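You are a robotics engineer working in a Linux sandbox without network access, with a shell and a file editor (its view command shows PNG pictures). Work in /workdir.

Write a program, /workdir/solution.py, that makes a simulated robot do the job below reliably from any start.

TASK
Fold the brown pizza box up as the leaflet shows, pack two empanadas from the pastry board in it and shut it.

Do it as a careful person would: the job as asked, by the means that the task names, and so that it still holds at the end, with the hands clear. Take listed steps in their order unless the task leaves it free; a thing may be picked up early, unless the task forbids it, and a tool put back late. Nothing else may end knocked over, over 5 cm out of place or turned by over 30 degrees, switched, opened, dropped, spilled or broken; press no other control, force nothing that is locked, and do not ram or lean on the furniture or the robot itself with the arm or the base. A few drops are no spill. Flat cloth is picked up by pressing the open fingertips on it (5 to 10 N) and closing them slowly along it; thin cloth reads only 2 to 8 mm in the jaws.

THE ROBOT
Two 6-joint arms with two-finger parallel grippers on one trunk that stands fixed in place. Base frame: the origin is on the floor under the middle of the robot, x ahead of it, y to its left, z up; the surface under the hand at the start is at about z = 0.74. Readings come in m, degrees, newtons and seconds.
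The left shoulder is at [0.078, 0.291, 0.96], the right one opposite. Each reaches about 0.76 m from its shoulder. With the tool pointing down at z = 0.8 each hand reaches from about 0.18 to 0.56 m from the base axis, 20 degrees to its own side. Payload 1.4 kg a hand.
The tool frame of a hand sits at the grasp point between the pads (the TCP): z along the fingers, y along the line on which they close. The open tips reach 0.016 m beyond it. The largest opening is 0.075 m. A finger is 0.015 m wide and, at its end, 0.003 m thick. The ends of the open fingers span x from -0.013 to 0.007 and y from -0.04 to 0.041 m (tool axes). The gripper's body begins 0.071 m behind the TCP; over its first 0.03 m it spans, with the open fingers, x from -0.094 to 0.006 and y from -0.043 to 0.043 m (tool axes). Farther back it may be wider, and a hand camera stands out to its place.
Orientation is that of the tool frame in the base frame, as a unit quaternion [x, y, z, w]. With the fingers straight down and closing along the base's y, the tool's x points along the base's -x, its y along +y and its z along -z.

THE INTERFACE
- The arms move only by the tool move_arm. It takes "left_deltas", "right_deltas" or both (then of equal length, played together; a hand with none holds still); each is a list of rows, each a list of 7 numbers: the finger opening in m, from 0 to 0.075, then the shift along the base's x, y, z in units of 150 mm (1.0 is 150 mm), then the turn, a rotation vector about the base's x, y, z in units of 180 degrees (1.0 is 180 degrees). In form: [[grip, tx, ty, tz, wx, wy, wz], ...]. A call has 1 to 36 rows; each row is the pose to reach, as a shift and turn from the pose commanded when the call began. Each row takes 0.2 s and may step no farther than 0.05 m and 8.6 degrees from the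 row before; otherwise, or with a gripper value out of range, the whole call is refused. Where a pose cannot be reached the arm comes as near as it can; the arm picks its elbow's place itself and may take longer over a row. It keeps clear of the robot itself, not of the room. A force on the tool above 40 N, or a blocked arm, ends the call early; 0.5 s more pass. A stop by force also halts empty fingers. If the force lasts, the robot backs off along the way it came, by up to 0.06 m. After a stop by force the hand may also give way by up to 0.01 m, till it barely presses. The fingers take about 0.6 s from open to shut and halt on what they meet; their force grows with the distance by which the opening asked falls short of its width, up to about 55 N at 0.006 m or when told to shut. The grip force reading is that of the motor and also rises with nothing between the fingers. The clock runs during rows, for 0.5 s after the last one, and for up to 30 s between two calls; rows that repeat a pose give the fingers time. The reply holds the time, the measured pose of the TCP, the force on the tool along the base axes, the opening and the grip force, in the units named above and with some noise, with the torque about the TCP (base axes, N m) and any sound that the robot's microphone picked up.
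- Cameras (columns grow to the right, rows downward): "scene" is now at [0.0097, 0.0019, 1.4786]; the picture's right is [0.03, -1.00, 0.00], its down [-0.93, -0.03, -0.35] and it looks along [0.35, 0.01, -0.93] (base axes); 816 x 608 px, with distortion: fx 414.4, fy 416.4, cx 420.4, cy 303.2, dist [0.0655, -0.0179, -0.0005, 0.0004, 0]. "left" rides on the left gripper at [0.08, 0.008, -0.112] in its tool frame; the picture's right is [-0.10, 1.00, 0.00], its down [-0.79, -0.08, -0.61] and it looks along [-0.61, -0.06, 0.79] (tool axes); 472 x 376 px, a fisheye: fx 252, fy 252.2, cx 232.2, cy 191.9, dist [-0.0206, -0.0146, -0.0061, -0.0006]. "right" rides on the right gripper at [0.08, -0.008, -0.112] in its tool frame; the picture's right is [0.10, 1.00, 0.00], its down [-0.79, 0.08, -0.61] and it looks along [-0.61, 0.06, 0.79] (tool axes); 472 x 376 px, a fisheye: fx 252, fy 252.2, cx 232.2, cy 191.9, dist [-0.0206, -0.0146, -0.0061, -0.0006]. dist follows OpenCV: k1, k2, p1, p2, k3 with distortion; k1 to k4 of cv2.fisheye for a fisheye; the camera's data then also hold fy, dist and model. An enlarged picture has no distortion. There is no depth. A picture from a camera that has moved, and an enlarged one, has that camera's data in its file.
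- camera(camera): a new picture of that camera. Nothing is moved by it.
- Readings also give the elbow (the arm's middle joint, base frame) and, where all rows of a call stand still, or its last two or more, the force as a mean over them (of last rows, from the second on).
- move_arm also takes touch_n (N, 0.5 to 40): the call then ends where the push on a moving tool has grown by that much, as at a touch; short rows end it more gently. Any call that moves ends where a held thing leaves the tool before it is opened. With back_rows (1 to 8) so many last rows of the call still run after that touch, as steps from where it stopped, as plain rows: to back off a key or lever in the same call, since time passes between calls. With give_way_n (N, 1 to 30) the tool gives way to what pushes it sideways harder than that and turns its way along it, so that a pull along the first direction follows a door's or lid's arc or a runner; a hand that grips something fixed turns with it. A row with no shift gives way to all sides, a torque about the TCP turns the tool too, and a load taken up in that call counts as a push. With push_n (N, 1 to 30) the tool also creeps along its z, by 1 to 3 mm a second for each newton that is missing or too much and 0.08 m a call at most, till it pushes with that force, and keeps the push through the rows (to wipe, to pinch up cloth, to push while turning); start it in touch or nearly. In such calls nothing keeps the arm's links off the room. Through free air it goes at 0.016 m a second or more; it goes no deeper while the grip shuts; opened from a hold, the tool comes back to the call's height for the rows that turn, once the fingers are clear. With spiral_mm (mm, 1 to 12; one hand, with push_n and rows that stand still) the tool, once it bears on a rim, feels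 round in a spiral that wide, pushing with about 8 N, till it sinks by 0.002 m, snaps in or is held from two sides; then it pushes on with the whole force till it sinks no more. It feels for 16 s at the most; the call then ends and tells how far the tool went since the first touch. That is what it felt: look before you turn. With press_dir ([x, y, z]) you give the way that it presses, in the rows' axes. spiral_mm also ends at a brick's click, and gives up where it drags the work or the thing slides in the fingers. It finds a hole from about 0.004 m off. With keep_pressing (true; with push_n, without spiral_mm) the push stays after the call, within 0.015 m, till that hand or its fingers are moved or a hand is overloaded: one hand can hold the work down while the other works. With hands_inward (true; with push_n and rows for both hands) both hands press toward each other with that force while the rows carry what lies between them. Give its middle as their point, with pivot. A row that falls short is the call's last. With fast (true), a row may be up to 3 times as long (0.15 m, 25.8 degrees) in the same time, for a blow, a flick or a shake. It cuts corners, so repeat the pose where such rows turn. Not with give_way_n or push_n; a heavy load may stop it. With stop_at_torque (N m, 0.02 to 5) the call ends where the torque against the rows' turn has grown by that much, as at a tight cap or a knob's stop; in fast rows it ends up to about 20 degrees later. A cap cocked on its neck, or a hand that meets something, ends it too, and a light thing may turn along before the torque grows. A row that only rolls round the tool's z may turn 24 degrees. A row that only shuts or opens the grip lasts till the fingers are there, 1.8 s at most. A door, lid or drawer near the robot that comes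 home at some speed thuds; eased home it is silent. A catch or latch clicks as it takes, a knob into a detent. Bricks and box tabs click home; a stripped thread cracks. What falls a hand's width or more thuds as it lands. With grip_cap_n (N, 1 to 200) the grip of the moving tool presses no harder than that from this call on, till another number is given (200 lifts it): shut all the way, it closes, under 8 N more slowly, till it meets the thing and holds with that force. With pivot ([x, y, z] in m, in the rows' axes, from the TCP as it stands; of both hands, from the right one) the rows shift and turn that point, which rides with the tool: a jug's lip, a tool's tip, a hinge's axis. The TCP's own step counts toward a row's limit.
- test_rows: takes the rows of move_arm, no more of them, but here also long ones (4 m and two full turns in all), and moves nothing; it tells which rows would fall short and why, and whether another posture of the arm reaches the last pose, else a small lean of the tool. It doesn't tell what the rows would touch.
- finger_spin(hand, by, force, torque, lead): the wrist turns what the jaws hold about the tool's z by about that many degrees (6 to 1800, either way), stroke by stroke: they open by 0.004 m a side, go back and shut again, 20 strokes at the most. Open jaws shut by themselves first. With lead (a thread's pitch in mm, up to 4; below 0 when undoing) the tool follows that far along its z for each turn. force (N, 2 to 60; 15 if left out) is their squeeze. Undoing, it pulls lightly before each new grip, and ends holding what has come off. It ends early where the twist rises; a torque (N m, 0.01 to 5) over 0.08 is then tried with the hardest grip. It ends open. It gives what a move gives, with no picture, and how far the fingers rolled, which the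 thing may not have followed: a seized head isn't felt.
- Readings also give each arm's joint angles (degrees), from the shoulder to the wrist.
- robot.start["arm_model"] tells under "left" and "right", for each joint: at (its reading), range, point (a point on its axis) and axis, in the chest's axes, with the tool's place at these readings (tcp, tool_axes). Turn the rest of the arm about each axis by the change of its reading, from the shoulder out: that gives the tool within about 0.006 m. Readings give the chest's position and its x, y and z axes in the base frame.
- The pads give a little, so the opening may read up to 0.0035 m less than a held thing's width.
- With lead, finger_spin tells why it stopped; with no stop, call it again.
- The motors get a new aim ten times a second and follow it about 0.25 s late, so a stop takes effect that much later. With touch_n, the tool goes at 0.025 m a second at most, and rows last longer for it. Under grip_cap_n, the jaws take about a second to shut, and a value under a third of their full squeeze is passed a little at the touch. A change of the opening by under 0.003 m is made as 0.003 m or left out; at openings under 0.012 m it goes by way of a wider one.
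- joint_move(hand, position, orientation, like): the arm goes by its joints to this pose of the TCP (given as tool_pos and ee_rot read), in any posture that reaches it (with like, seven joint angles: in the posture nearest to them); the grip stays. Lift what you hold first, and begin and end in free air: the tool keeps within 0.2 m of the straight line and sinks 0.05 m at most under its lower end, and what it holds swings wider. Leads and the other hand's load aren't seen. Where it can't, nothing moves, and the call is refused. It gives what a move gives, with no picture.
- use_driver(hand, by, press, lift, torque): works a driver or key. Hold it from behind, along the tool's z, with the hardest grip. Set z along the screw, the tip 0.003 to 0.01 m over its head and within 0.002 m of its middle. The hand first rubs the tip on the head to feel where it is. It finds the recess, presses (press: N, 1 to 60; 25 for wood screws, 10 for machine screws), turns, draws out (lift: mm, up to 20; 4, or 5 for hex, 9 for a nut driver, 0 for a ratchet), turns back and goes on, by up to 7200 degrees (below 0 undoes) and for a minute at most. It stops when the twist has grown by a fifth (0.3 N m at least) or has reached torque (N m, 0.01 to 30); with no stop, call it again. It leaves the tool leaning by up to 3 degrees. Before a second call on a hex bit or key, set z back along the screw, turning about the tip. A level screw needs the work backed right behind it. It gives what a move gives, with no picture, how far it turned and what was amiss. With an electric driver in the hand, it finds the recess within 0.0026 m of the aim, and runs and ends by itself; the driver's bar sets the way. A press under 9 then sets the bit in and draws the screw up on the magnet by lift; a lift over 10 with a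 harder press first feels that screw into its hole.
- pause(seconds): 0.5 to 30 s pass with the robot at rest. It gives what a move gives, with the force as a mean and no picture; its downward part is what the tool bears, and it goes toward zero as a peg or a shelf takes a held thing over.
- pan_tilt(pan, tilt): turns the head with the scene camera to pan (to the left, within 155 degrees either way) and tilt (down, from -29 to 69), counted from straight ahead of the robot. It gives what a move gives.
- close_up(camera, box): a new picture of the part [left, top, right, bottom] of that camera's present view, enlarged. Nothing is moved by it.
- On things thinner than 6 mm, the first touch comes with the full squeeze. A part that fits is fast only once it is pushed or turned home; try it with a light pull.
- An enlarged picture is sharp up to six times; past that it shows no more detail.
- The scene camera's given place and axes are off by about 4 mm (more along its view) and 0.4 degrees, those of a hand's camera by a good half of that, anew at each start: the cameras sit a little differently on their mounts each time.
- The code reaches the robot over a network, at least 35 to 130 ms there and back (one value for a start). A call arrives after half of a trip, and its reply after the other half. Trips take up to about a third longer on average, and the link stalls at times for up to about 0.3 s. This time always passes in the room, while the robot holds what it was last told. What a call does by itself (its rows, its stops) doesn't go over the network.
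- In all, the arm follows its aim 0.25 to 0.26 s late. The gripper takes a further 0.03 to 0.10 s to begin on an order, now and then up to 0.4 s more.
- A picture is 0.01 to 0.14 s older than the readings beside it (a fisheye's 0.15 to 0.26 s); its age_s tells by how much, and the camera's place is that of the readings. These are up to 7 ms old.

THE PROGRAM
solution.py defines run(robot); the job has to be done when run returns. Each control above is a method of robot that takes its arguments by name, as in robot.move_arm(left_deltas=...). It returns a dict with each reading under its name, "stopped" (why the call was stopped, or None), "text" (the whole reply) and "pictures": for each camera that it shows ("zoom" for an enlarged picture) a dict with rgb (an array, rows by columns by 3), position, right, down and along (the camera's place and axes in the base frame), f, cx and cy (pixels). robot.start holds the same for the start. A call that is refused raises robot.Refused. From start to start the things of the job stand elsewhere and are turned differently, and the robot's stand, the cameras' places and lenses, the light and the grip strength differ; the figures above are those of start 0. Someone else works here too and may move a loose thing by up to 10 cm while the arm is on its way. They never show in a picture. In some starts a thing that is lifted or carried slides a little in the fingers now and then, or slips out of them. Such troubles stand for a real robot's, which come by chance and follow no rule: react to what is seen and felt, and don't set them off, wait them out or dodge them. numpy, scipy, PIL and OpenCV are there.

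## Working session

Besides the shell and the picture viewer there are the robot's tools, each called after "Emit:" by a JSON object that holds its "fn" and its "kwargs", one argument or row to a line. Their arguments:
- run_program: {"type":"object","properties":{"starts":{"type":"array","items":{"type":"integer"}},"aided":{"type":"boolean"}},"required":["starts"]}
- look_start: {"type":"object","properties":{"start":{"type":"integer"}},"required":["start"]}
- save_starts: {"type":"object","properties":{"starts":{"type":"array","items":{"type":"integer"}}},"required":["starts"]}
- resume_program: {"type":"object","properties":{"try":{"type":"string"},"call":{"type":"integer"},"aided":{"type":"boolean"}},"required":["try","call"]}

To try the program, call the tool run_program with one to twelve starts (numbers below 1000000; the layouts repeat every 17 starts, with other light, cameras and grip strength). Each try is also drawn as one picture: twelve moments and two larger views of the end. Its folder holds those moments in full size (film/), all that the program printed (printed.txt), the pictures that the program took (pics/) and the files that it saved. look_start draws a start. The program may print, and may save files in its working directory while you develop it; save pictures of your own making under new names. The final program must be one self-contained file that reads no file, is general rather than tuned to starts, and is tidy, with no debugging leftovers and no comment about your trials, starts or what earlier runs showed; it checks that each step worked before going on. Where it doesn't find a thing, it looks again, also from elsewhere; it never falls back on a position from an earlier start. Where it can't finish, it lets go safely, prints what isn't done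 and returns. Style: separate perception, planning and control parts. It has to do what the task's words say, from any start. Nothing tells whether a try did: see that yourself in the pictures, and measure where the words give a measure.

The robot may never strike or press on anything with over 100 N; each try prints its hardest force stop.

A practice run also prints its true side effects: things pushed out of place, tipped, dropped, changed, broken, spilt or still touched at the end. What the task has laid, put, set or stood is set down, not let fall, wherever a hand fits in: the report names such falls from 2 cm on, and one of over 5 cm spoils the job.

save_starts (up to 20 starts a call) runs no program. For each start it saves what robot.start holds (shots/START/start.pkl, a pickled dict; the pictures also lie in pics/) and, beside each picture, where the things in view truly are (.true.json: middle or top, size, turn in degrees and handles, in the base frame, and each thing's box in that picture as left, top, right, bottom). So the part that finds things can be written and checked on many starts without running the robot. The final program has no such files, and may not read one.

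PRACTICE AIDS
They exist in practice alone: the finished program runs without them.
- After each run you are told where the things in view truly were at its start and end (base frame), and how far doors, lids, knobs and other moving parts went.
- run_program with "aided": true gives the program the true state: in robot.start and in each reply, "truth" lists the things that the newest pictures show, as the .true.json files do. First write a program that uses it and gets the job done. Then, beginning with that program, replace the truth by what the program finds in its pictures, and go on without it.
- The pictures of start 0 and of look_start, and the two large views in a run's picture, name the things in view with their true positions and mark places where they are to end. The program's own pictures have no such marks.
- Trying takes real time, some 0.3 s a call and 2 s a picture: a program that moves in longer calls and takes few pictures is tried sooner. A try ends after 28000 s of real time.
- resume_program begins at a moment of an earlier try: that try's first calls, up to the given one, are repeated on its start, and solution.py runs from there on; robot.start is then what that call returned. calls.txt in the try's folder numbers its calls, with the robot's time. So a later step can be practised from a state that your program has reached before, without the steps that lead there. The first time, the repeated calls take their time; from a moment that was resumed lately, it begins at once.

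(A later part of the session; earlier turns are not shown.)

View /workdir/pics/s.png

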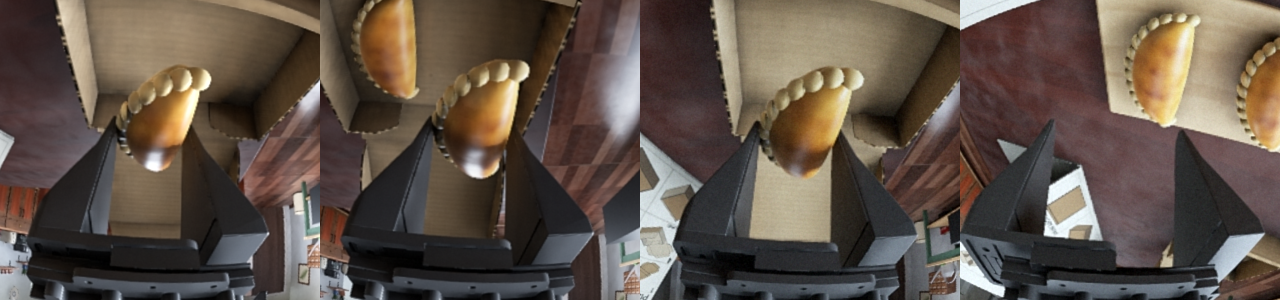

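```bash
cd /workdir && grep -h "strokes (Sweep(right" runs/084*/log.txt | sed 's/  */ /g' | cut -c1-110; grep -h "meet the other" runs/084_start5[48]/log.txt | cut -c1-400;  python3 dev/lg.py 084_start54 138 176 | grep -v "^[0-9]* \(STEP\|empan\|PIN\)" | cut -c1-135; python3 dev/lg.py 084_start58 530 546 | cut -c1-135 | grep -v STEP; python3 dev/lg.py 084_start55 898 909 | cut -c1-135; sed -n 93,146p src/c_kinematics.py
```

```text
351 563s strokes (Sweep(right, 270, [ 0. -30.]), Hold(left, 135, [15. 25.]))
404 613s strokes (Sweep(right, 270, [ 0. -30.]), Hold(left, 135, [15. 25.]))
212 268s strokes (Sweep(right, 270, [ -6. -30.]), Hold(left, 135, [15. 10.]))
223 286s strokes (Sweep(right, 270, [ -6. -30.]), Hold(left, 135, [15. 10.]))
270 375s strokes (Sweep(right, 270, [ -6. -30.]), Hold(left, 135, [15. 10.]))
246 349s strokes (Sweep(right, 270, [ -6. -15.]), Hold(left, 135, [15. 25.]))
240 300s strokes (Sweep(right, 270, [ -6. -15.]), Hold(left, 135, [15. 25.]))
261 372s strokes (Sweep(right, 270, [ -6. -15.]), Hold(left, 135, [15. 25.]))
315 423s strokes (Sweep(right, 270, [ -6. -30.]), Hold(left, 135, [ 0. 10.]))
223 278s strokes (Sweep(right, 270, [-6. 0.]), Hold(left, 135, [15. 25.]))
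274 381s strokes (Sweep(right, 270, [ -6. -15.]), Hold(left, 135, [15. 25.]))
202 293s strokes (Sweep(right, 270, [ -6. -30.]), Hold(left, 135, [ 0. 25.]))
252 344s strokes (Sweep(right, 270, [ 0. -30.]), Hold(left, 135, [15. 25.]))
311 412s TEXT right hand would fall short: row 11, 12, 13 (row 11: the arm would meet the other arm; short by 0.008 m and 0.0 degrees; no clear posture reaches the last pose from here; it does with the tool turned 
311 412s SETBACK raise the near side right hand would fall short: row 11, 12, 13 (row 11: the arm would meet the other arm; short by 0.008 m and 0.0 degrees; no clear posture reaches the last pose from here; it does with the tool turned by [2.0, -13.0, -7.0] degrees about the base axes)
312 412s TEXT left hand would fall short: row 5, 6, 7, 8, 9, 10 (row 5: the arm would meet the other arm; short by 0.011 m and 1.0 degrees; no clear posture reaches the last pose from here; it does with the tool tu
268 316s TEXT right hand would fall short: row 11, 12, 13 (row 11: the arm would meet the other arm; short by 0.007 m and 0.0 degrees; no clear posture reaches the last pose from here; it does with the tool turned 
268 316s SETBACK raise the near side right hand would fall short: row 11, 12, 13 (row 11: the arm would meet the other arm; short by 0.007 m and 0.0 degrees; no clear posture reaches the last pose from here; it does with the tool turned by [4.0, -14.0, 1.0] degrees about the base axes)
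269 316s TEXT left hand would fall short: row 4, 5, 6, 7, 8, 9, 10 (row 4: the arm would meet the other arm; short by 0.015 m and 1.0 degrees; no clear posture reaches the last pose from here)
270 316s TEXT left hand would fall short: row 3, 4, 5, 6, 7, 8, 9 (row 3: the arm would meet the other arm; short by 0.014 m and 2.0 degrees; another posture of the arm reaches the last pose)
271 316s TEXT left hand would fall short: row 4, 5, 6, 7, 8, 9 (row 4: the arm would meet the other arm; short by 0.038 m and 3.0 degrees; another posture of the arm reaches the last pose)
272 316s TEXT left hand would fall short: row 3 (row 3: the arm would meet the other arm; short by 0.006 m and 1.0 degrees; another posture of the arm reaches the last pose)
273 316s TEXT left hand would fall short: row 3, 4, 5, 6, 7, 8, 9 (row 3: the arm would meet the other arm; short by 0.013 m and 2.0 degrees; another posture of the arm reaches the last pose)
274 316s TEXT right hand would fall short: row 7, 8, 9 (row 7: the arm would meet the other arm; short by 0.013 m and 0.0 degrees; no clear posture reaches the last pose from here; it does with the tool turned by [
== 084_start54
138 FirstLift l [94.5 3.3 2.5] > [99 0 1] F [0 0 -12] R18 o64 |385,182,8
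140 FirstLift l [100.1 1 5.8] > [95 0 2] F [0 0 -24] R19 o57 FS=3 |385,182,8
142 FirstLift l [84.7 1.3 11.8] > [96 0 15] F [0 0 -24] R21 o27 FS=6 |383,182,8
144 FirstLift l [112 -0.3 69.6] > [109 0 70] F [0 0 0] R11 o75 |384,181,8
147 LOOK [382.9 180.3 8] FS:4/? FFE:0/? FBE:-0/0 err[-1.1 -0.7 0]
147 strokes (FirstLift(left, 90, [0 0]),)
150 GLANCE LEFT [384.9 178.5 8] err[0.9 -2.5 0]
152 FirstLift l [93.6 -0.9 11.7] > [93 0 12] F [0 0 0] R10 o75 |384,181,8
154 FirstLift l [94.7 0.5 2.3] > [99 0 1] F [0 0 -12] R17 o64 |384,181,8
156 FirstLift l [102.2 -2.9 6.2] > [95 0 2] F [0 0 -25] R19 o41 FS=11 |380,181,8
156 SETBACK raise the far side the fingers missed the edge
161 LOOK [378.9 180 7.3] FS:6/? FFE:0/? FBE:-1/0 err[-1.1 -1 -0.7]
162 strokes (FirstLift(left, 270, [-0 -0]),)
165 GLANCE LEFT [378.4 181 7.2] err[-1.6 0 -0.8]
167 FirstLift l [91.1 1.4 12.1] > [93 0 13] F [0 0 0] R10 o74 FS=8 |380,181,8
171 FirstLift l [94.8 0.7 2.2] > [99 0 1] F [0 0 -12] R18 o63 |380,181,8
173 FirstLift l [96.3 0.6 5.5] > [95 0 2] F [0 0 -24] R20 o62 FS=11 |380,181,8
175 STOP stopped in row 6 (left hand): the force on the tool passed its limit at 40 N (the readings are from after the stop); the comma
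175 SETBACK raise the far side stopped in row 6 (left hand): the force on the tool passed its limit at 40 N (the readings are from afte
== 084_start58
532 LOOK [401.2 120 -5.3] W:90/? WT:76/? IW:114/? err[3.2 1 0.7]
532 strokes (FirstLift(left, 90, [0 0]),)
535 GLANCE LEFT [402 123.2 -5.3] err[4 4.2 0.7]
537 FirstLift l [81.9 201.3 11] > [80 200 8] F [0 0 0] R10 o75 |398,119,-6
541 FirstLift l [82.3 198.7 1.7] > [86 200 1] F [0 0 -12] R17 o64 |399,119,-6
543 FirstLift l [83.7 198.2 4.7] > [82 200 2] F [0 0 -25] R23 o63 FW=4 |399,119,-6
545 STOP stopped in row 6 (left hand): the force on the tool passed its limit at 40 N (the readings are from after the stop); the comma
545 SETBACK bend the lid's far wing up stopped in row 6 (left hand): the force on the tool passed its limit at 40 N (the readings are f
== 084_start55
898 Tuck r [-1.1 -64.7 44.1] > [0 -56 54] F [0 7 0] R18 o0 |395,91,1
898 LidPush l [-1.6 28.3 71.2] > [0 27 70] F [0 -4 -2] R11 o0 |395,91,1
900 Tuck r [-1 -65.5 39.9] > [0 -58 50] F [0 7 0] R6 o0 BW=87 FL=104 L=72 |395,91,1
900 LidPush l [-1.3 28 68.9] > [0 24 62] F [0 -4 -5] R15 o0 |395,91,1
902 Tuck r [-0.7 -67.3 37.2] > [0 -61 50] F [0 7 1] R12 o0 BW=86 FBE=89 FL=102 L=81 |395,91,1
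902 LidPush l [-0.4 26.1 59.7] > [0 22 55] F [0 -4 -10] R18 o0 |395,91,1
904 Tuck r [-0.8 -67.4 37] > [0 -65 50] F [0 7 2] R12 o0 FW=89 L=86 |395,92,1
904 LidPush l [0 25.4 54.5] > [0 22 52] F [0 -4 -14] R21 o0 |395,92,1
906 Tuck r [-0.7 -68.4 37] > [0 -68 56] F [0 1 2] R12 o0 FL=102 L=86 |395,92,1
906 LidPush l [0.7 25.3 53.7] > [0 22 50] F [0 -1 -16] R22 o0 |395,92,1
908 STOP stopped in row 8 (left hand): the force on the tool passed its limit at 40 N (the readings are from after the stop); the comma
908 SETBACK shut the lid stopped in row 8 (left hand): the force on the tool passed its limit at 40 N (the readings are from after the 
TIP = np.array([3.5, 0, 16.0])
FINGER = _finger()
PALM = _shell((-92, 4), (-43, 43), (-97, -66))
CAMERA = np.vstack([_shell((66, 102), (-20, 20), (-142, -106)), _shell((-10, 66), (-10, 10), (-146, -126))])
WIDEST = 75.0
SHELF_FRONT, SHELF_LEVELS = 160.0, (790.0, 955.0)       # the shelf on the robot's trunk


class Shape:
    """An arm in one posture: points on its hand, and balls that cover its links and motors."""

    RADII = np.r_[[38] * 6, 60, [36] * 6, 48, 41, 36, 36, 41, 31, 31]

    def __init__(self, linkage, opening):
        self.linkage = linkage
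        finger = FINGER + (0, max(opening, 0) / 2, 0)
        finger[:, 1] = np.minimum(finger[:, 1], 60 + 0.2 * finger[:, 0])
        self.local = np.vstack([finger, finger * (1, -1, 1), PALM, CAMERA])
        self.hand = self.local @ linkage.axes.T + linkage.tcp

    @cached_property
    def balls(self):
        (_, shoulder, elbow, pitch, wrist, _), axes = self.linkage.joint_points, self.linkage.joint_axes
        bulge = cross(pitch - elbow, axes[1]) / norm(pitch - elbow)
        return np.vstack([np.linspace(shoulder, elbow, 7), np.linspace(elbow + 45 * bulge, pitch + 12 * bulge, 8)[1:-1],
                          np.linspace(pitch, wrist, 3), wrist + np.outer((35, 64), axes[4]),
                          wrist - np.outer((30, 55), axes[5])])

    @cached_property
    def tree(self):
        return cKDTree(self.hand)

    @property
    def above_tips(self):
        return self.hand[self.local[:, 2] < TIP[2] - 14]

    @property
    def shelf_gap(self):
        x, _, z = np.vstack([self.hand, self.balls[-7:]]).T
        beside = np.maximum(np.maximum(SHELF_LEVELS[0] - z, z - SHELF_LEVELS[1]), 0)
        gaps = np.where(beside > 0, np.hypot(np.maximum(x - SHELF_FRONT, 0), beside), x - SHELF_FRONT)
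        return min(gaps[:-7].min(), (gaps[-7:] - self.RADII[-7:]).min())

    def gap(self, other):
        return min(self.tree.query(other.hand, distance_upper_bound=40)[0].min(),
                   (self.tree.query(other.balls)[0] - self.RADII).min(),
                   (other.tree.query(self.balls)[0] - self.RADII).min(),
                   (np.linalg.norm(self.balls[:, None] - other.balls, axis=2) - self.RADII[:, None] - self.RADII).min())

    def solids(self):
        """Convex pieces that cover the arm: fingers and palm first."""
        cuts = np.cumsum([len(FINGER), len(FINGER), len(PALM)])
        cube = np.array(list(itertools.product((-1.1, 1.1), repeat=3)))
        return np.split(self.hand, cuts) + [ball + radius * cube for ball, radius in zip(self.balls, self.RADII)]
```

```bash
cd /workdir && wc -l src/*.py && cat dev/build.py && cat dev/sub.py
```

```text
   199 src/a_base.py
   451 src/b_perception.py
   146 src/c_kinematics.py
   298 src/d_control.py
   126 src/d_eyes.py
   761 src/e_strokes.py
   186 src/f_planning.py
   475 src/g_job.py
  2642 total
import sys,re,ast
parts='a_base b_perception c_kinematics d_control d_eyes e_strokes f_planning g_job'.split()
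src=''.join(open(f'/workdir/src/{p}.py').read() for p in parts)
def dev(options):
    return src+f'\nDEV_OPTIONS = {options!r}\n'+open('/workdir/dev/hooks.py').read()
def final():
    lines=[l for l in src.split('\n') if not re.search(r'\bnote(_\w+)?\(',l)]
    out='\n'.join(lines)
    out=re.sub(r'except Setback as setback:','except Setback:',out)
    ast.parse(out); assert 'dev_' not in out
    return out
if __name__=='__main__':
    if sys.argv[1:2]==['final']: text=final()
    else:
        o={}
        for a in sys.argv[1:]:
            k,v=a.split('=',1); o[k]={'1':True,'0':False}.get(v,v)
        text=dev(o)
    ast.parse(text); open('/workdir/solution.py','w').write(text); print('built',text.count('\n'),'lines')
def sub(p,a,b,n=1):
    p={'A':'a_base','B':'b_perception','K':'c_kinematics','C':'d_control','Y':'d_eyes','S':'e_strokes','P':'f_planning','G':'g_job'}.get(p,p)
    p=p if '/' in p else f'/workdir/src/{p}.py'
    s=open(p).read(); assert s.count(a)>=1,(p,a); assert n!=1 or s.count(a)==1,(p,a,s.count(a)); open(p,'w').write(s.replace(a,b))
def between(p,a,b,new):
    p={'A':'a_base','B':'b_perception','K':'c_kinematics','C':'d_control','Y':'d_eyes','S':'e_strokes','P':'f_planning','G':'g_job'}.get(p,p)
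    p=p if '/' in p else f'/workdir/src/{p}.py'
    s=open(p).read(); assert s.count(a)==1,(a,s.count(a)); i=s.index(a); j=s.index(b,i+1) if b else len(s); open(p,'w').write(s[:i]+new+s[j:])
```

```bash
cd /workdir && cat src/g_job.py
```

```text
# ---------------------------------------------------------------------------------------
# The job
# ---------------------------------------------------------------------------------------

class Step:
    """A part of the job: when it is done, which strokes may do it, and what they should leave.

    `teams` gives alternatives; each is a list of strokes for the working hand, and maybe one for the other.
    """

    tries, needed = 4, True
    result = {}         # the creases as the step should leave them
    watch = {}          # the creases to measure after each attempt, with their least and most angle
    stages = ({},)      # the states in which it calls for different strokes
    headroom = 80       # how high a hand has to rise to be clear of the box

    def __init__(self):
        self.upset = False      # the last attempt was broken off
        self.chosen = ()        # its strokes
        self.carried = []       # the kinds of stroke that were carried through since the last setback
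        self.failed = []        # the stances of attempts that came to nothing

    def weigh(self, strokes):
        for stroke in strokes:
            stroke.cost += self.failed.count(stroke.stance)
        return strokes

    def choose(self, job):
        return job.planner.choose([list(map(self.weigh, team)) for team in self.teams(job.box)])

    def perform(self, job, stroke, holder=None):
        if holder:
            job.bring(holder)
            holder.run(job.bot)
        job.bring(stroke)
        stroke.run(job.bot)
        self.review(job, stroke)

    def review(self, job, stroke):
        job.park(stroke.hand, box=job.box.folded(self.result))
        job.look(self.watch, self.result)

    def progress(self, box):
        return sum(box.angles[name] for name in self.watch)


def pinches(kind, box, panel, asides=(0,)):
    along_u = PANELS[panel].outward[0] == 0
    cameras = {"left": (180,) if along_u else (90, 270), "right": (180,) if along_u else (270, 90)}
    usual = "right" if panel == "inner wall" else "left"
    return [([kind(hand, box, camera, lean, cost + i / 4 + (hand != usual) / 2, panel=panel, aside=aside)
              for hand in HANDS for i, aside in enumerate(asides)
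              for camera, lean, cost in level_stances(cameras[hand], (0, 10, -8, 20))],)]


class RaiseSide(Step):
    tries = 10

    def __init__(self, side):
        super().__init__()
        self.what, self.sign, self.panel = f"raise the {side} side", SIDES[side], side + " side"
        ears = [f"{side} {end} ear" for end in ("front", "back")]
        self.result = {self.panel: 86, **dict.fromkeys(ears, -20)}
        self.watch = {self.panel: (0, 95), **dict.fromkeys(ears, (-50, 0))}
        self.stages = ({self.panel: 0}, {self.panel: 12})

    def done(self, job):
        return job.box.angles[self.panel] >= (84 if self.carried.count(Sweep) < 2 else 79)

    def teams(self, box):
        if box.angles[self.panel] < (20 if self.upset else 5) and self.carried.count(FirstLift) < 2:
            return pinches(FirstLift, box, self.panel, (0, 20, -20))
        teams = []
        for hand, way, cameras in (("left", 1, (90, 270, 135, 225, 180)), ("right", -1, (270, 90, 225, 135, 180))):
            sweeps = [Sweep(hand, box, camera, lean, cost + i / 2 + (way < 0) / 2, panel=self.panel, aside=way * aside)
                      for i, aside in enumerate((10, 40))
                      for camera, lean, cost in stances(cameras if self.sign > 0 else cameras[:2],
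                                                        (0, 6 * self.sign), (0, 15 * way, 30 * way))]
            spots = [(-u * self.sign, -way * v) for v in (15, 40) for u in (0, 20, 35)]
            teams.append((sweeps, holders(other(hand), box, spots, 22)))
        return teams


class FoldEar(Step):
    def __init__(self, side, end):
        super().__init__()
        self.what, self.side, self.end = f"fold the {side} {end} ear in", side, end
        self.ear = f"{side} {end} ear"
        self.result, self.watch = {self.ear: 87}, {self.ear: (-50, 100), side + " side": (55, 95)}

    def done(self, job):
        return job.box.angles[self.ear] >= 72

    def teams(self, box):
        way, teams = 1 if self.end == "back" else -1, []
        bearings = ((180 + 90 * way, 0), (180 + 70 * way, 0), (180 + 55 * way, 0), (180, 55), (180 - 20 * way, 50))
        for hand, outward in (("left", 1), ("right", -1)):
            folds = [EarFold(hand, box, camera, lean, cost + i / 4 + (outward != way), side=self.side, end=self.end,
                             swivel=swivel) for i, (bearing, swivel) in enumerate(bearings)
                     for camera, lean, cost in stances((bearing,), (0, -9, 6), np.array([0, 12, 22, -8]) * outward)]
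            spots = [(0, -95 * way)] if outward == way else [(-u * SIDES[self.side], 100 * way) for u in (45, 62)]
            teams.append((folds, holders(other(hand), box, spots, 20)))
        return teams


class StraightenSide(Step):
    tries, needed = 2, False

    def __init__(self, side):
        super().__init__()
        self.what, self.sign, self.panel = f"straighten the {side} side", SIDES[side], side + " side"
        self.result, self.watch, self.stages = {self.panel: 86}, {self.panel: (55, 95)}, ({self.panel: 72},)

    def done(self, job):
        return job.box.angles[self.panel] >= 82

    def teams(self, box):
        return [([Straighten(hand, box, *stance, panel=self.panel, aside=35 * way)
                  for stance in stances(cameras, (14 * self.sign, 5 * self.sign), (0, 15 * way, 30 * way))],
                 holders(other(hand), box, [(0, -95 * way)], 20))
                for hand, way, cameras in (("right", -1, (270, 125, 235, 180)), ("left", 1, (90, 235, 125, 180)))]


class CloseFront(Step):
    what, tries, headroom = "fold the front wall over and click its tabs in", 10, 110
    result = {"front wall": 89.5, "wall top": 87, "inner wall": 92.5, "near side": 89.5, "far side": 89.5,
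              **{f"{side} {end} ear": 88 for side in SIDES for end in ("front", "back")}}
    watch = {"front wall": (0, 95), "wall top": (0, 100), "inner wall": (0, 115)}
    stages = ({}, {"inner wall": 10})

    def done(self, job):
        return job.bot.clicks > 0 and job.box.angles["front wall"] > 80 and self.progress(job.box) > 245

    def choose(self, job):
        """How far a wall that stands up is curled shows only from behind it."""
        wall = job.box.angles["front wall"]
        if self.progress(job.box) > 40 and wall < 80:
            job.park()
            if job.peer("left", 90, (0, 20, 90), (0, 10)):
                job.box = job.glance("left", {**self.watch, "front wall": (max(wall - 8, 0), wall + 8)})
        return super().choose(job)

    def teams(self, box):
        if self.progress(box) < (15 if self.upset else 4.5) and self.carried.count(FirstLift) < 2:
            return pinches(FirstLift, box, "inner wall", (0, -15))
        rolls = [FrontWall("right", box, *stance) for stance in level_stances((180,), (12, 0, 25))]
        return [(rolls, holders("left", box, [(0, 50), (0, 35), (0, 95)], 22))]


class BendFlap(Step):
    """The flap is left springy: pressing on the front wall from inside, it is what keeps the lid shut."""

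    tries = 9

    def __init__(self, panel, enough):
        super().__init__()
        self.what, self.panel, self.enough = f"bend the lid's {panel} up", panel, enough
        self.result, self.watch = {panel: enough + 6}, {panel: (0, 100)}
        self.stages = ({panel: 0}, {panel: 25})

    def done(self, job):
        return job.box.angles[self.panel] >= self.enough

    def teams(self, box):
        kind = FirstLift if box.angles[self.panel] < 13 else Curl
        return pinches(kind, box, self.panel, (0, -15) if self.panel == "flap" else (10, 20))


class CreaseBackWall(Step):
    what, headroom = "crease the back wall", 190
    result, watch = {"back wall": 31}, {"back wall": (0, 70), "lid": (0, 50)}

    def done(self, job):
        return job.box.angles["back wall"] >= 20

    def teams(self, box):
        lifts = [RaiseLid("left", box, camera, lean, cost + (side == "far"), side=side) for side in SIDES
                 for camera, lean, cost in stances((90, 270), (0, -8), (0, 10))]
        holds = [Hold("right", box, *stance, spot=(0, -15), force=15)
                 for stance in stances((180,), (0, -15), (-35, -25, -42))]
        return [(lifts, holds)]


class Pack(Step):
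    """The farther empanada goes first, to the box's far half: there the hand has room to lean toward the robot."""

    what, tries = "pack two empanadas", 9
    GRASPS = tuple(itertools.product((24, 14, 32, 4), (0, -8, 8, -15, 15, -22, 22)))
    loose, inside = (), ()      # the empanadas that are still to be moved, and those in the box with their u

    def done(self, job):
        return sum(bool(np.all(np.abs(job.box.local([*e.middle, 0])[:2]) < (58, 30))) for e in job.empanadas) >= 2

    def teams(self, box, grasps=((24, 0), (32, 0))):
        def places(empanada):
            u = -32 if any(u > 0 for e, u in self.inside if e is not empanada) else 32
            return [Place("right", box, camera, grasp, i / 2 + abs(grasp[0] - 24) / 15 + abs(grasp[1]) / 5, spot=(u, 5))
                    for i, camera in enumerate((270, 90)) for grasp in grasps]

        fetches = [Fetch("right", box, camera, place.grasp, place.cost + 7 * i, empanada=e, place=place)
                   for i, e in enumerate(self.loose) for camera in (e.yaw + 180, e.yaw) for place in places(e)]
        return [(fetches or places(None),)]

    def choose(self, job):
        """An empanada that lies in the box but in the way of a second one is put right first."""
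        box = job.box
        if len(job.empanadas) < 2:
            job.search_empanadas()
        self.inside = [(e, box.local([*e.middle, 0])[0]) for e in job.empanadas if box.holds(e.middle)]
        settled = [e for e, u in self.inside if 18 < abs(u) < 58 and abs(box.local([*e.middle, 0])[1]) < 30
                   and abs(wrap(2 * (e.yaw - box.yaw - 90))) < 40]
        self.loose = sorted((e for e in job.empanadas if e not in settled),
                            key=lambda e: (not box.holds(e.middle), -norm(e.middle - job.bot.arms["right"].chain.base[:2])))
        if not self.loose:
            raise Setback("no empanada is seen")
        return job.planner.choose([list(map(self.weigh, team)) for team in self.teams(box, self.GRASPS)])

    def perform(self, job, fetch):
        job.travel("right", fetch.hover())
        fetch.aim_at(job.eyes.empanada_under("right", fetch.empanada))
        try:
            fetch.run(job.bot)
            fetch.place.box = job.glance("right", loaded=True)
            fetch.place.run(job.bot)
        except Setback:
            if fetch.holds(job.bot):
                fetch.put_back(job.bot)
            raise
        job.park("right")
        job.look(whole=True)


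class ShutLid(Step):
    what, tries, headroom = "shut the lid", 6, 210
    result, watch = {"back wall": 89, "lid": 91, "flap": 87}, {"back wall": (15, 93), "lid": (0, 95)}

    def done(self, job):
        return job.box.angles["back wall"] > 82 and job.box.swing > 176

    def teams(self, box):
        return [([LidPush("left", box, *stance) for stance in stances((180, 150, 210), (0, -12, 12), (32, 24, 40))],
                 [Tuck("right", box, *stance) for stance in stances((180,), (0, -12, -24), (-15, -21))])]

    def perform(self, job, push, tuck):
        job.bring(tuck)
        tuck.run(job.bot)
        job.bring(push)
        push.run(job.bot, tuck)
        self.review(job, tuck)


def make_steps():
    return [RaiseSide("far"), RaiseSide("near"),
            *(FoldEar(side, end) for side in ("near", "far") for end in ("back", "front")),
            StraightenSide("far"), StraightenSide("near"), CloseFront(),
            BendFlap("far wing", 84), BendFlap("near wing", 84), BendFlap("flap", 44),
            CreaseBackWall(), Pack(), ShutLid()]


class Job:
    TABLE = 740.0
    GAZES = ((15, 62), (40, 55), (-20, 55), (10, 45))       # pan and tilt
    VIEWS = ((90, (-60, 90, 72), (0, 0)), (90, (110, 40, 72), (0, 10)), (130, (20, -60, 72), (0, 25)),
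             (180, (-30, -90, 72), (-10, 0)), (170, (0, 20, 90), (-25, 0)), (180, (-20, 150, 120), (5, 20)),
             (245, (60, 110, 72), (0, 0)))                  # the left hand's bearing, place and lean

    def __init__(self, robot):
        self.bot = Bot(robot)
        self.eyes, self.planner = Eyes(self.bot), Planner(self.bot.arms)
        self.box, self.empanadas = Box((400, 100, self.TABLE), 0), []
        self.sightings = {hand: ([], []) for hand in HANDS}
        self.steps = make_steps()

    def prepare(self):
        self.persist("find the box", self.survey)
        self.persist("move the box within reach", self.relocate)
        for hand in HANDS:
            self.persist("calibrate an arm", lambda: self.calibrate(hand))

    def work(self):
        while self.steps:
            self.achieve(self.steps[0])
            self.steps.pop(0)

    def persist(self, what, action, tries=4):
        for _ in range(tries):
            try:
                return action()
            except Setback as setback:
                note("SETBACK", what, setback)
                self.recover(Step())
        raise GiveUp(f"could not {what}")

    def achieve(self, step):
        for _ in range(step.tries):
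            if step.done(self):
                break
            note_step(self, step)
            before = step.progress(self.box)
            try:
                step.perform(self, *self.strokes_for(step))
                step.upset, step.carried = False, [*step.carried, type(step.chosen[0])]
            except Setback as setback:
                note("SETBACK", step.what, setback)
                step.upset, step.carried = True, []
                self.recover(step)
            if step.upset or (step.watch and step.progress(self.box) < before + 3):
                step.failed += [stroke.stance for stroke in step.chosen]
        if step.needed and not step.done(self):
            raise GiveUp(f"could not {step.what}")
        self.box = self.box.folded({name: angle for name, angle in step.result.items() if name not in step.watch})

    def strokes_for(self, step):
        for _ in range(3):
            step.chosen = step.choose(self) or ()
            if step.chosen:
                note("strokes", step.chosen)
                self.park(other(step.chosen[-1].hand), only=True)
                return step.chosen
            self.park()
            self.look(whole=True)
            self.relocate()
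        raise Setback("the hands cannot reach")

    # Seeing

    def survey(self):
        self.park()
        for pan, tilt in self.GAZES:
            self.bot.call("pan_tilt", pan=pan, tilt=tilt)
            box = self.eyes.find_blank(self.TABLE)
            if box:
                self.box = box
                return self.look(whole=True)
        raise Setback("the blank is not seen")

    def look(self, watch=None, guess=None, whole=False):
        self.box = self.eyes.box_from_above(self.box, watch or {}, guess or {})
        note_look(self, "look", self.box, watch)
        if whole:
            self.empanadas, self.planner.surroundings = self.eyes.table(self.box)

    def glance(self, hand, watch=None, loaded=False):
        box = self.eyes.box_from_hand(hand, self.box, watch, loaded)
        note_look(self, "glance " + hand, box, watch)
        return box

    def peer(self, hand, bearing, place, lean):
        """Holds the hand's camera about so over the box, if it can; for the right hand all is mirrored."""
        way, (u, v, z), swings = 1 if hand == "left" else -1, place, np.array([0, -15, 15])
        cameras = [180 + way * (bearing + more - 180) for more in (0, 20, -20)]
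        views = [Peer(hand, self.box, camera, leans, cost + i / 2, place=(u + more, way * v, z))
                 for i, more in enumerate((0, -50, 50))
                 for camera, leans, cost in stances(cameras, lean[0] + swings, way * (lean[1] - swings))]
        chosen = self.planner.choose([(views,)], spare=1)
        if chosen:
            self.travel(hand, chosen[0].hover())
            self.bot.settle(hand, 1)
        return bool(chosen)

    def search_empanadas(self):
        """Looks over the table with each hand's camera for what the head's camera does not show."""
        for hand, y in (("right", -200), ("right", -20), ("left", 150)):
            if len(self.empanadas) < 2:
                self.park(other(hand), only=True)
                self.travel(hand, Aim(np.array([400, y, 1010.0]), DOWN))
                self.empanadas += [e for e in self.eyes.empanadas(self.eyes.hand(hand), self.box, self.planner.surroundings)
                                   if all(norm(e.middle - known.middle) > 40 for known in self.empanadas)]

    def calibrate(self, hand):
        """Finds where the hand really is from its camera's views of the flat blank, and from a touch."""
        arm, (sightings, touches) = self.bot.arms[hand], self.sightings[hand]
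        way = 1 if hand == "left" else -1
        fresh = [sighting for view in self.VIEWS if self.peer(hand, *view) for sighting in self.eyes.sight_hand(hand, self.box)]
        self.park(hand)
        before = self.box
        self.look()
        if norm(self.box.place - before.place) > 3:
            raise Setback("the blank has moved")
        sightings += fresh
        if len(sightings) < 4 or not arm.calibrate(sightings, touches):
            raise Setback("too few views of the blank agree")
        for spots in ([(-60, 60 * way), (0, 60 * way)], [(90, 0), (50, 20 * way)]):
            chosen = self.planner.choose([(holders(hand, self.box, spots, 6),)])
            if chosen:
                self.bring(chosen[0])
                chosen[0].run(self.bot)
                touches.append((arm.joints - arm.offsets, self.TABLE + CARD - 0.3))
                arm.calibrate(sightings, touches)
                self.lift(hand, Step.headroom)
        self.park(hand)

    # Moving

    def travel(self, hand, aim, box=None):
        self.bot.play({hand: self.planner.route(hand, aim, box or self.box)}, NO_CAP)

    def bring(self, stroke):
        """Takes the hand to the stroke's start, and sets the stroke by what the hand's camera sees there."""
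        self.travel(stroke.hand, stroke.hover())
        self.bot.pin_down(stroke.hand)
        stroke.box = self.glance(stroke.hand)

    def lift(self, hand, height):
        """Lets go, takes the load off the hand and raises it straight up, as far as it can go of that way."""
        arm = self.bot.arms[hand]
        aim, up = arm.aim, arm.headroom(self.TABLE + height - arm.shape.hand[:, 2].min())
        opening = min(arm.opening + 10, WIDEST) if aim.opening == SHUT else aim.opening
        if up > 12 or aim.wrench.any() or aim.opening == SHUT:
            outward = Y if hand == "left" else -Y
            for aside in (0 * Y, 30 * outward, 30 * X, 70 * outward, 50 * (outward - X)):
                with suppress(NoWay):
                    self.bot.move({hand: [Aim(aim.tcp + aside / 5, aim.axes, opening, rows=3),
                                          Aim(aim.tcp + aside + up * Z, aim.axes, opening)]}, speed=120)
                    return
            raise NoWay(f"the {hand} hand cannot rise")

    def park(self, first="left", only=False, height=Step.headroom, box=None):
        for hand in (first,) if only else (first, other(first)):
            place = np.array(self.planner.PARK[hand], float)
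            if norm(self.bot.arms[hand].aim.tcp - place) > 40:
                self.lift(hand, height)
                self.travel(hand, Aim(place, DOWN), box)
            self.bot.pin_down(hand)

    def relocate(self):
        needs, angles = [], {}
        for step in self.steps:
            needs += [(step.teams, {**angles, **stage}) for stage in (step.stages if needs else ({}, *step.stages[1:]))]
            angles = {**angles, **step.result}
        strokes = self.planner.relocation(self.box, needs)
        if not strokes:
            raise Setback("no place for the box")
        start, goal = self.box, strokes[0].way[-1]
        if start.way_to(goal) < 6:
            return
        if len(strokes) == 1:
            self.bring(strokes[0])
        else:
            for drag in strokes:
                self.travel(drag.hand, drag.hover())
            self.look()
            if start.way_to(self.box) > 20:
                raise Setback("the box has moved")
        strokes[0].run(self.bot, *strokes[1:])
        self.box = goal
        self.park()
        self.look(whole=True)

    def recover(self, step):
        """Gets the hands clear after a setback, and looks what has become of things."""
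        for first, height in zip(HANDS * 2, [step.headroom] * 2 + [Step.headroom] * 2):
            try:
                self.park(first, height=height)
                return self.look(step.watch, step.result, whole=True) if self.eyes.table_edges else None
            except Setback as setback:
                note("SETBACK in recovery", setback)
        raise GiveUp("could not get the hands clear and see the box again")

    def let_go(self):
        for hand in HANDS:
            with suppress(Setback):
                self.lift(hand, Step.headroom)


def run(robot):
    job = Job(robot)
    try:
        job.prepare()
        job.work()
    except GiveUp as reason:
        job.let_go()
        print(f"Gave up: {reason}. Not done: {'; '.join(step.what for step in job.steps)}.")
```

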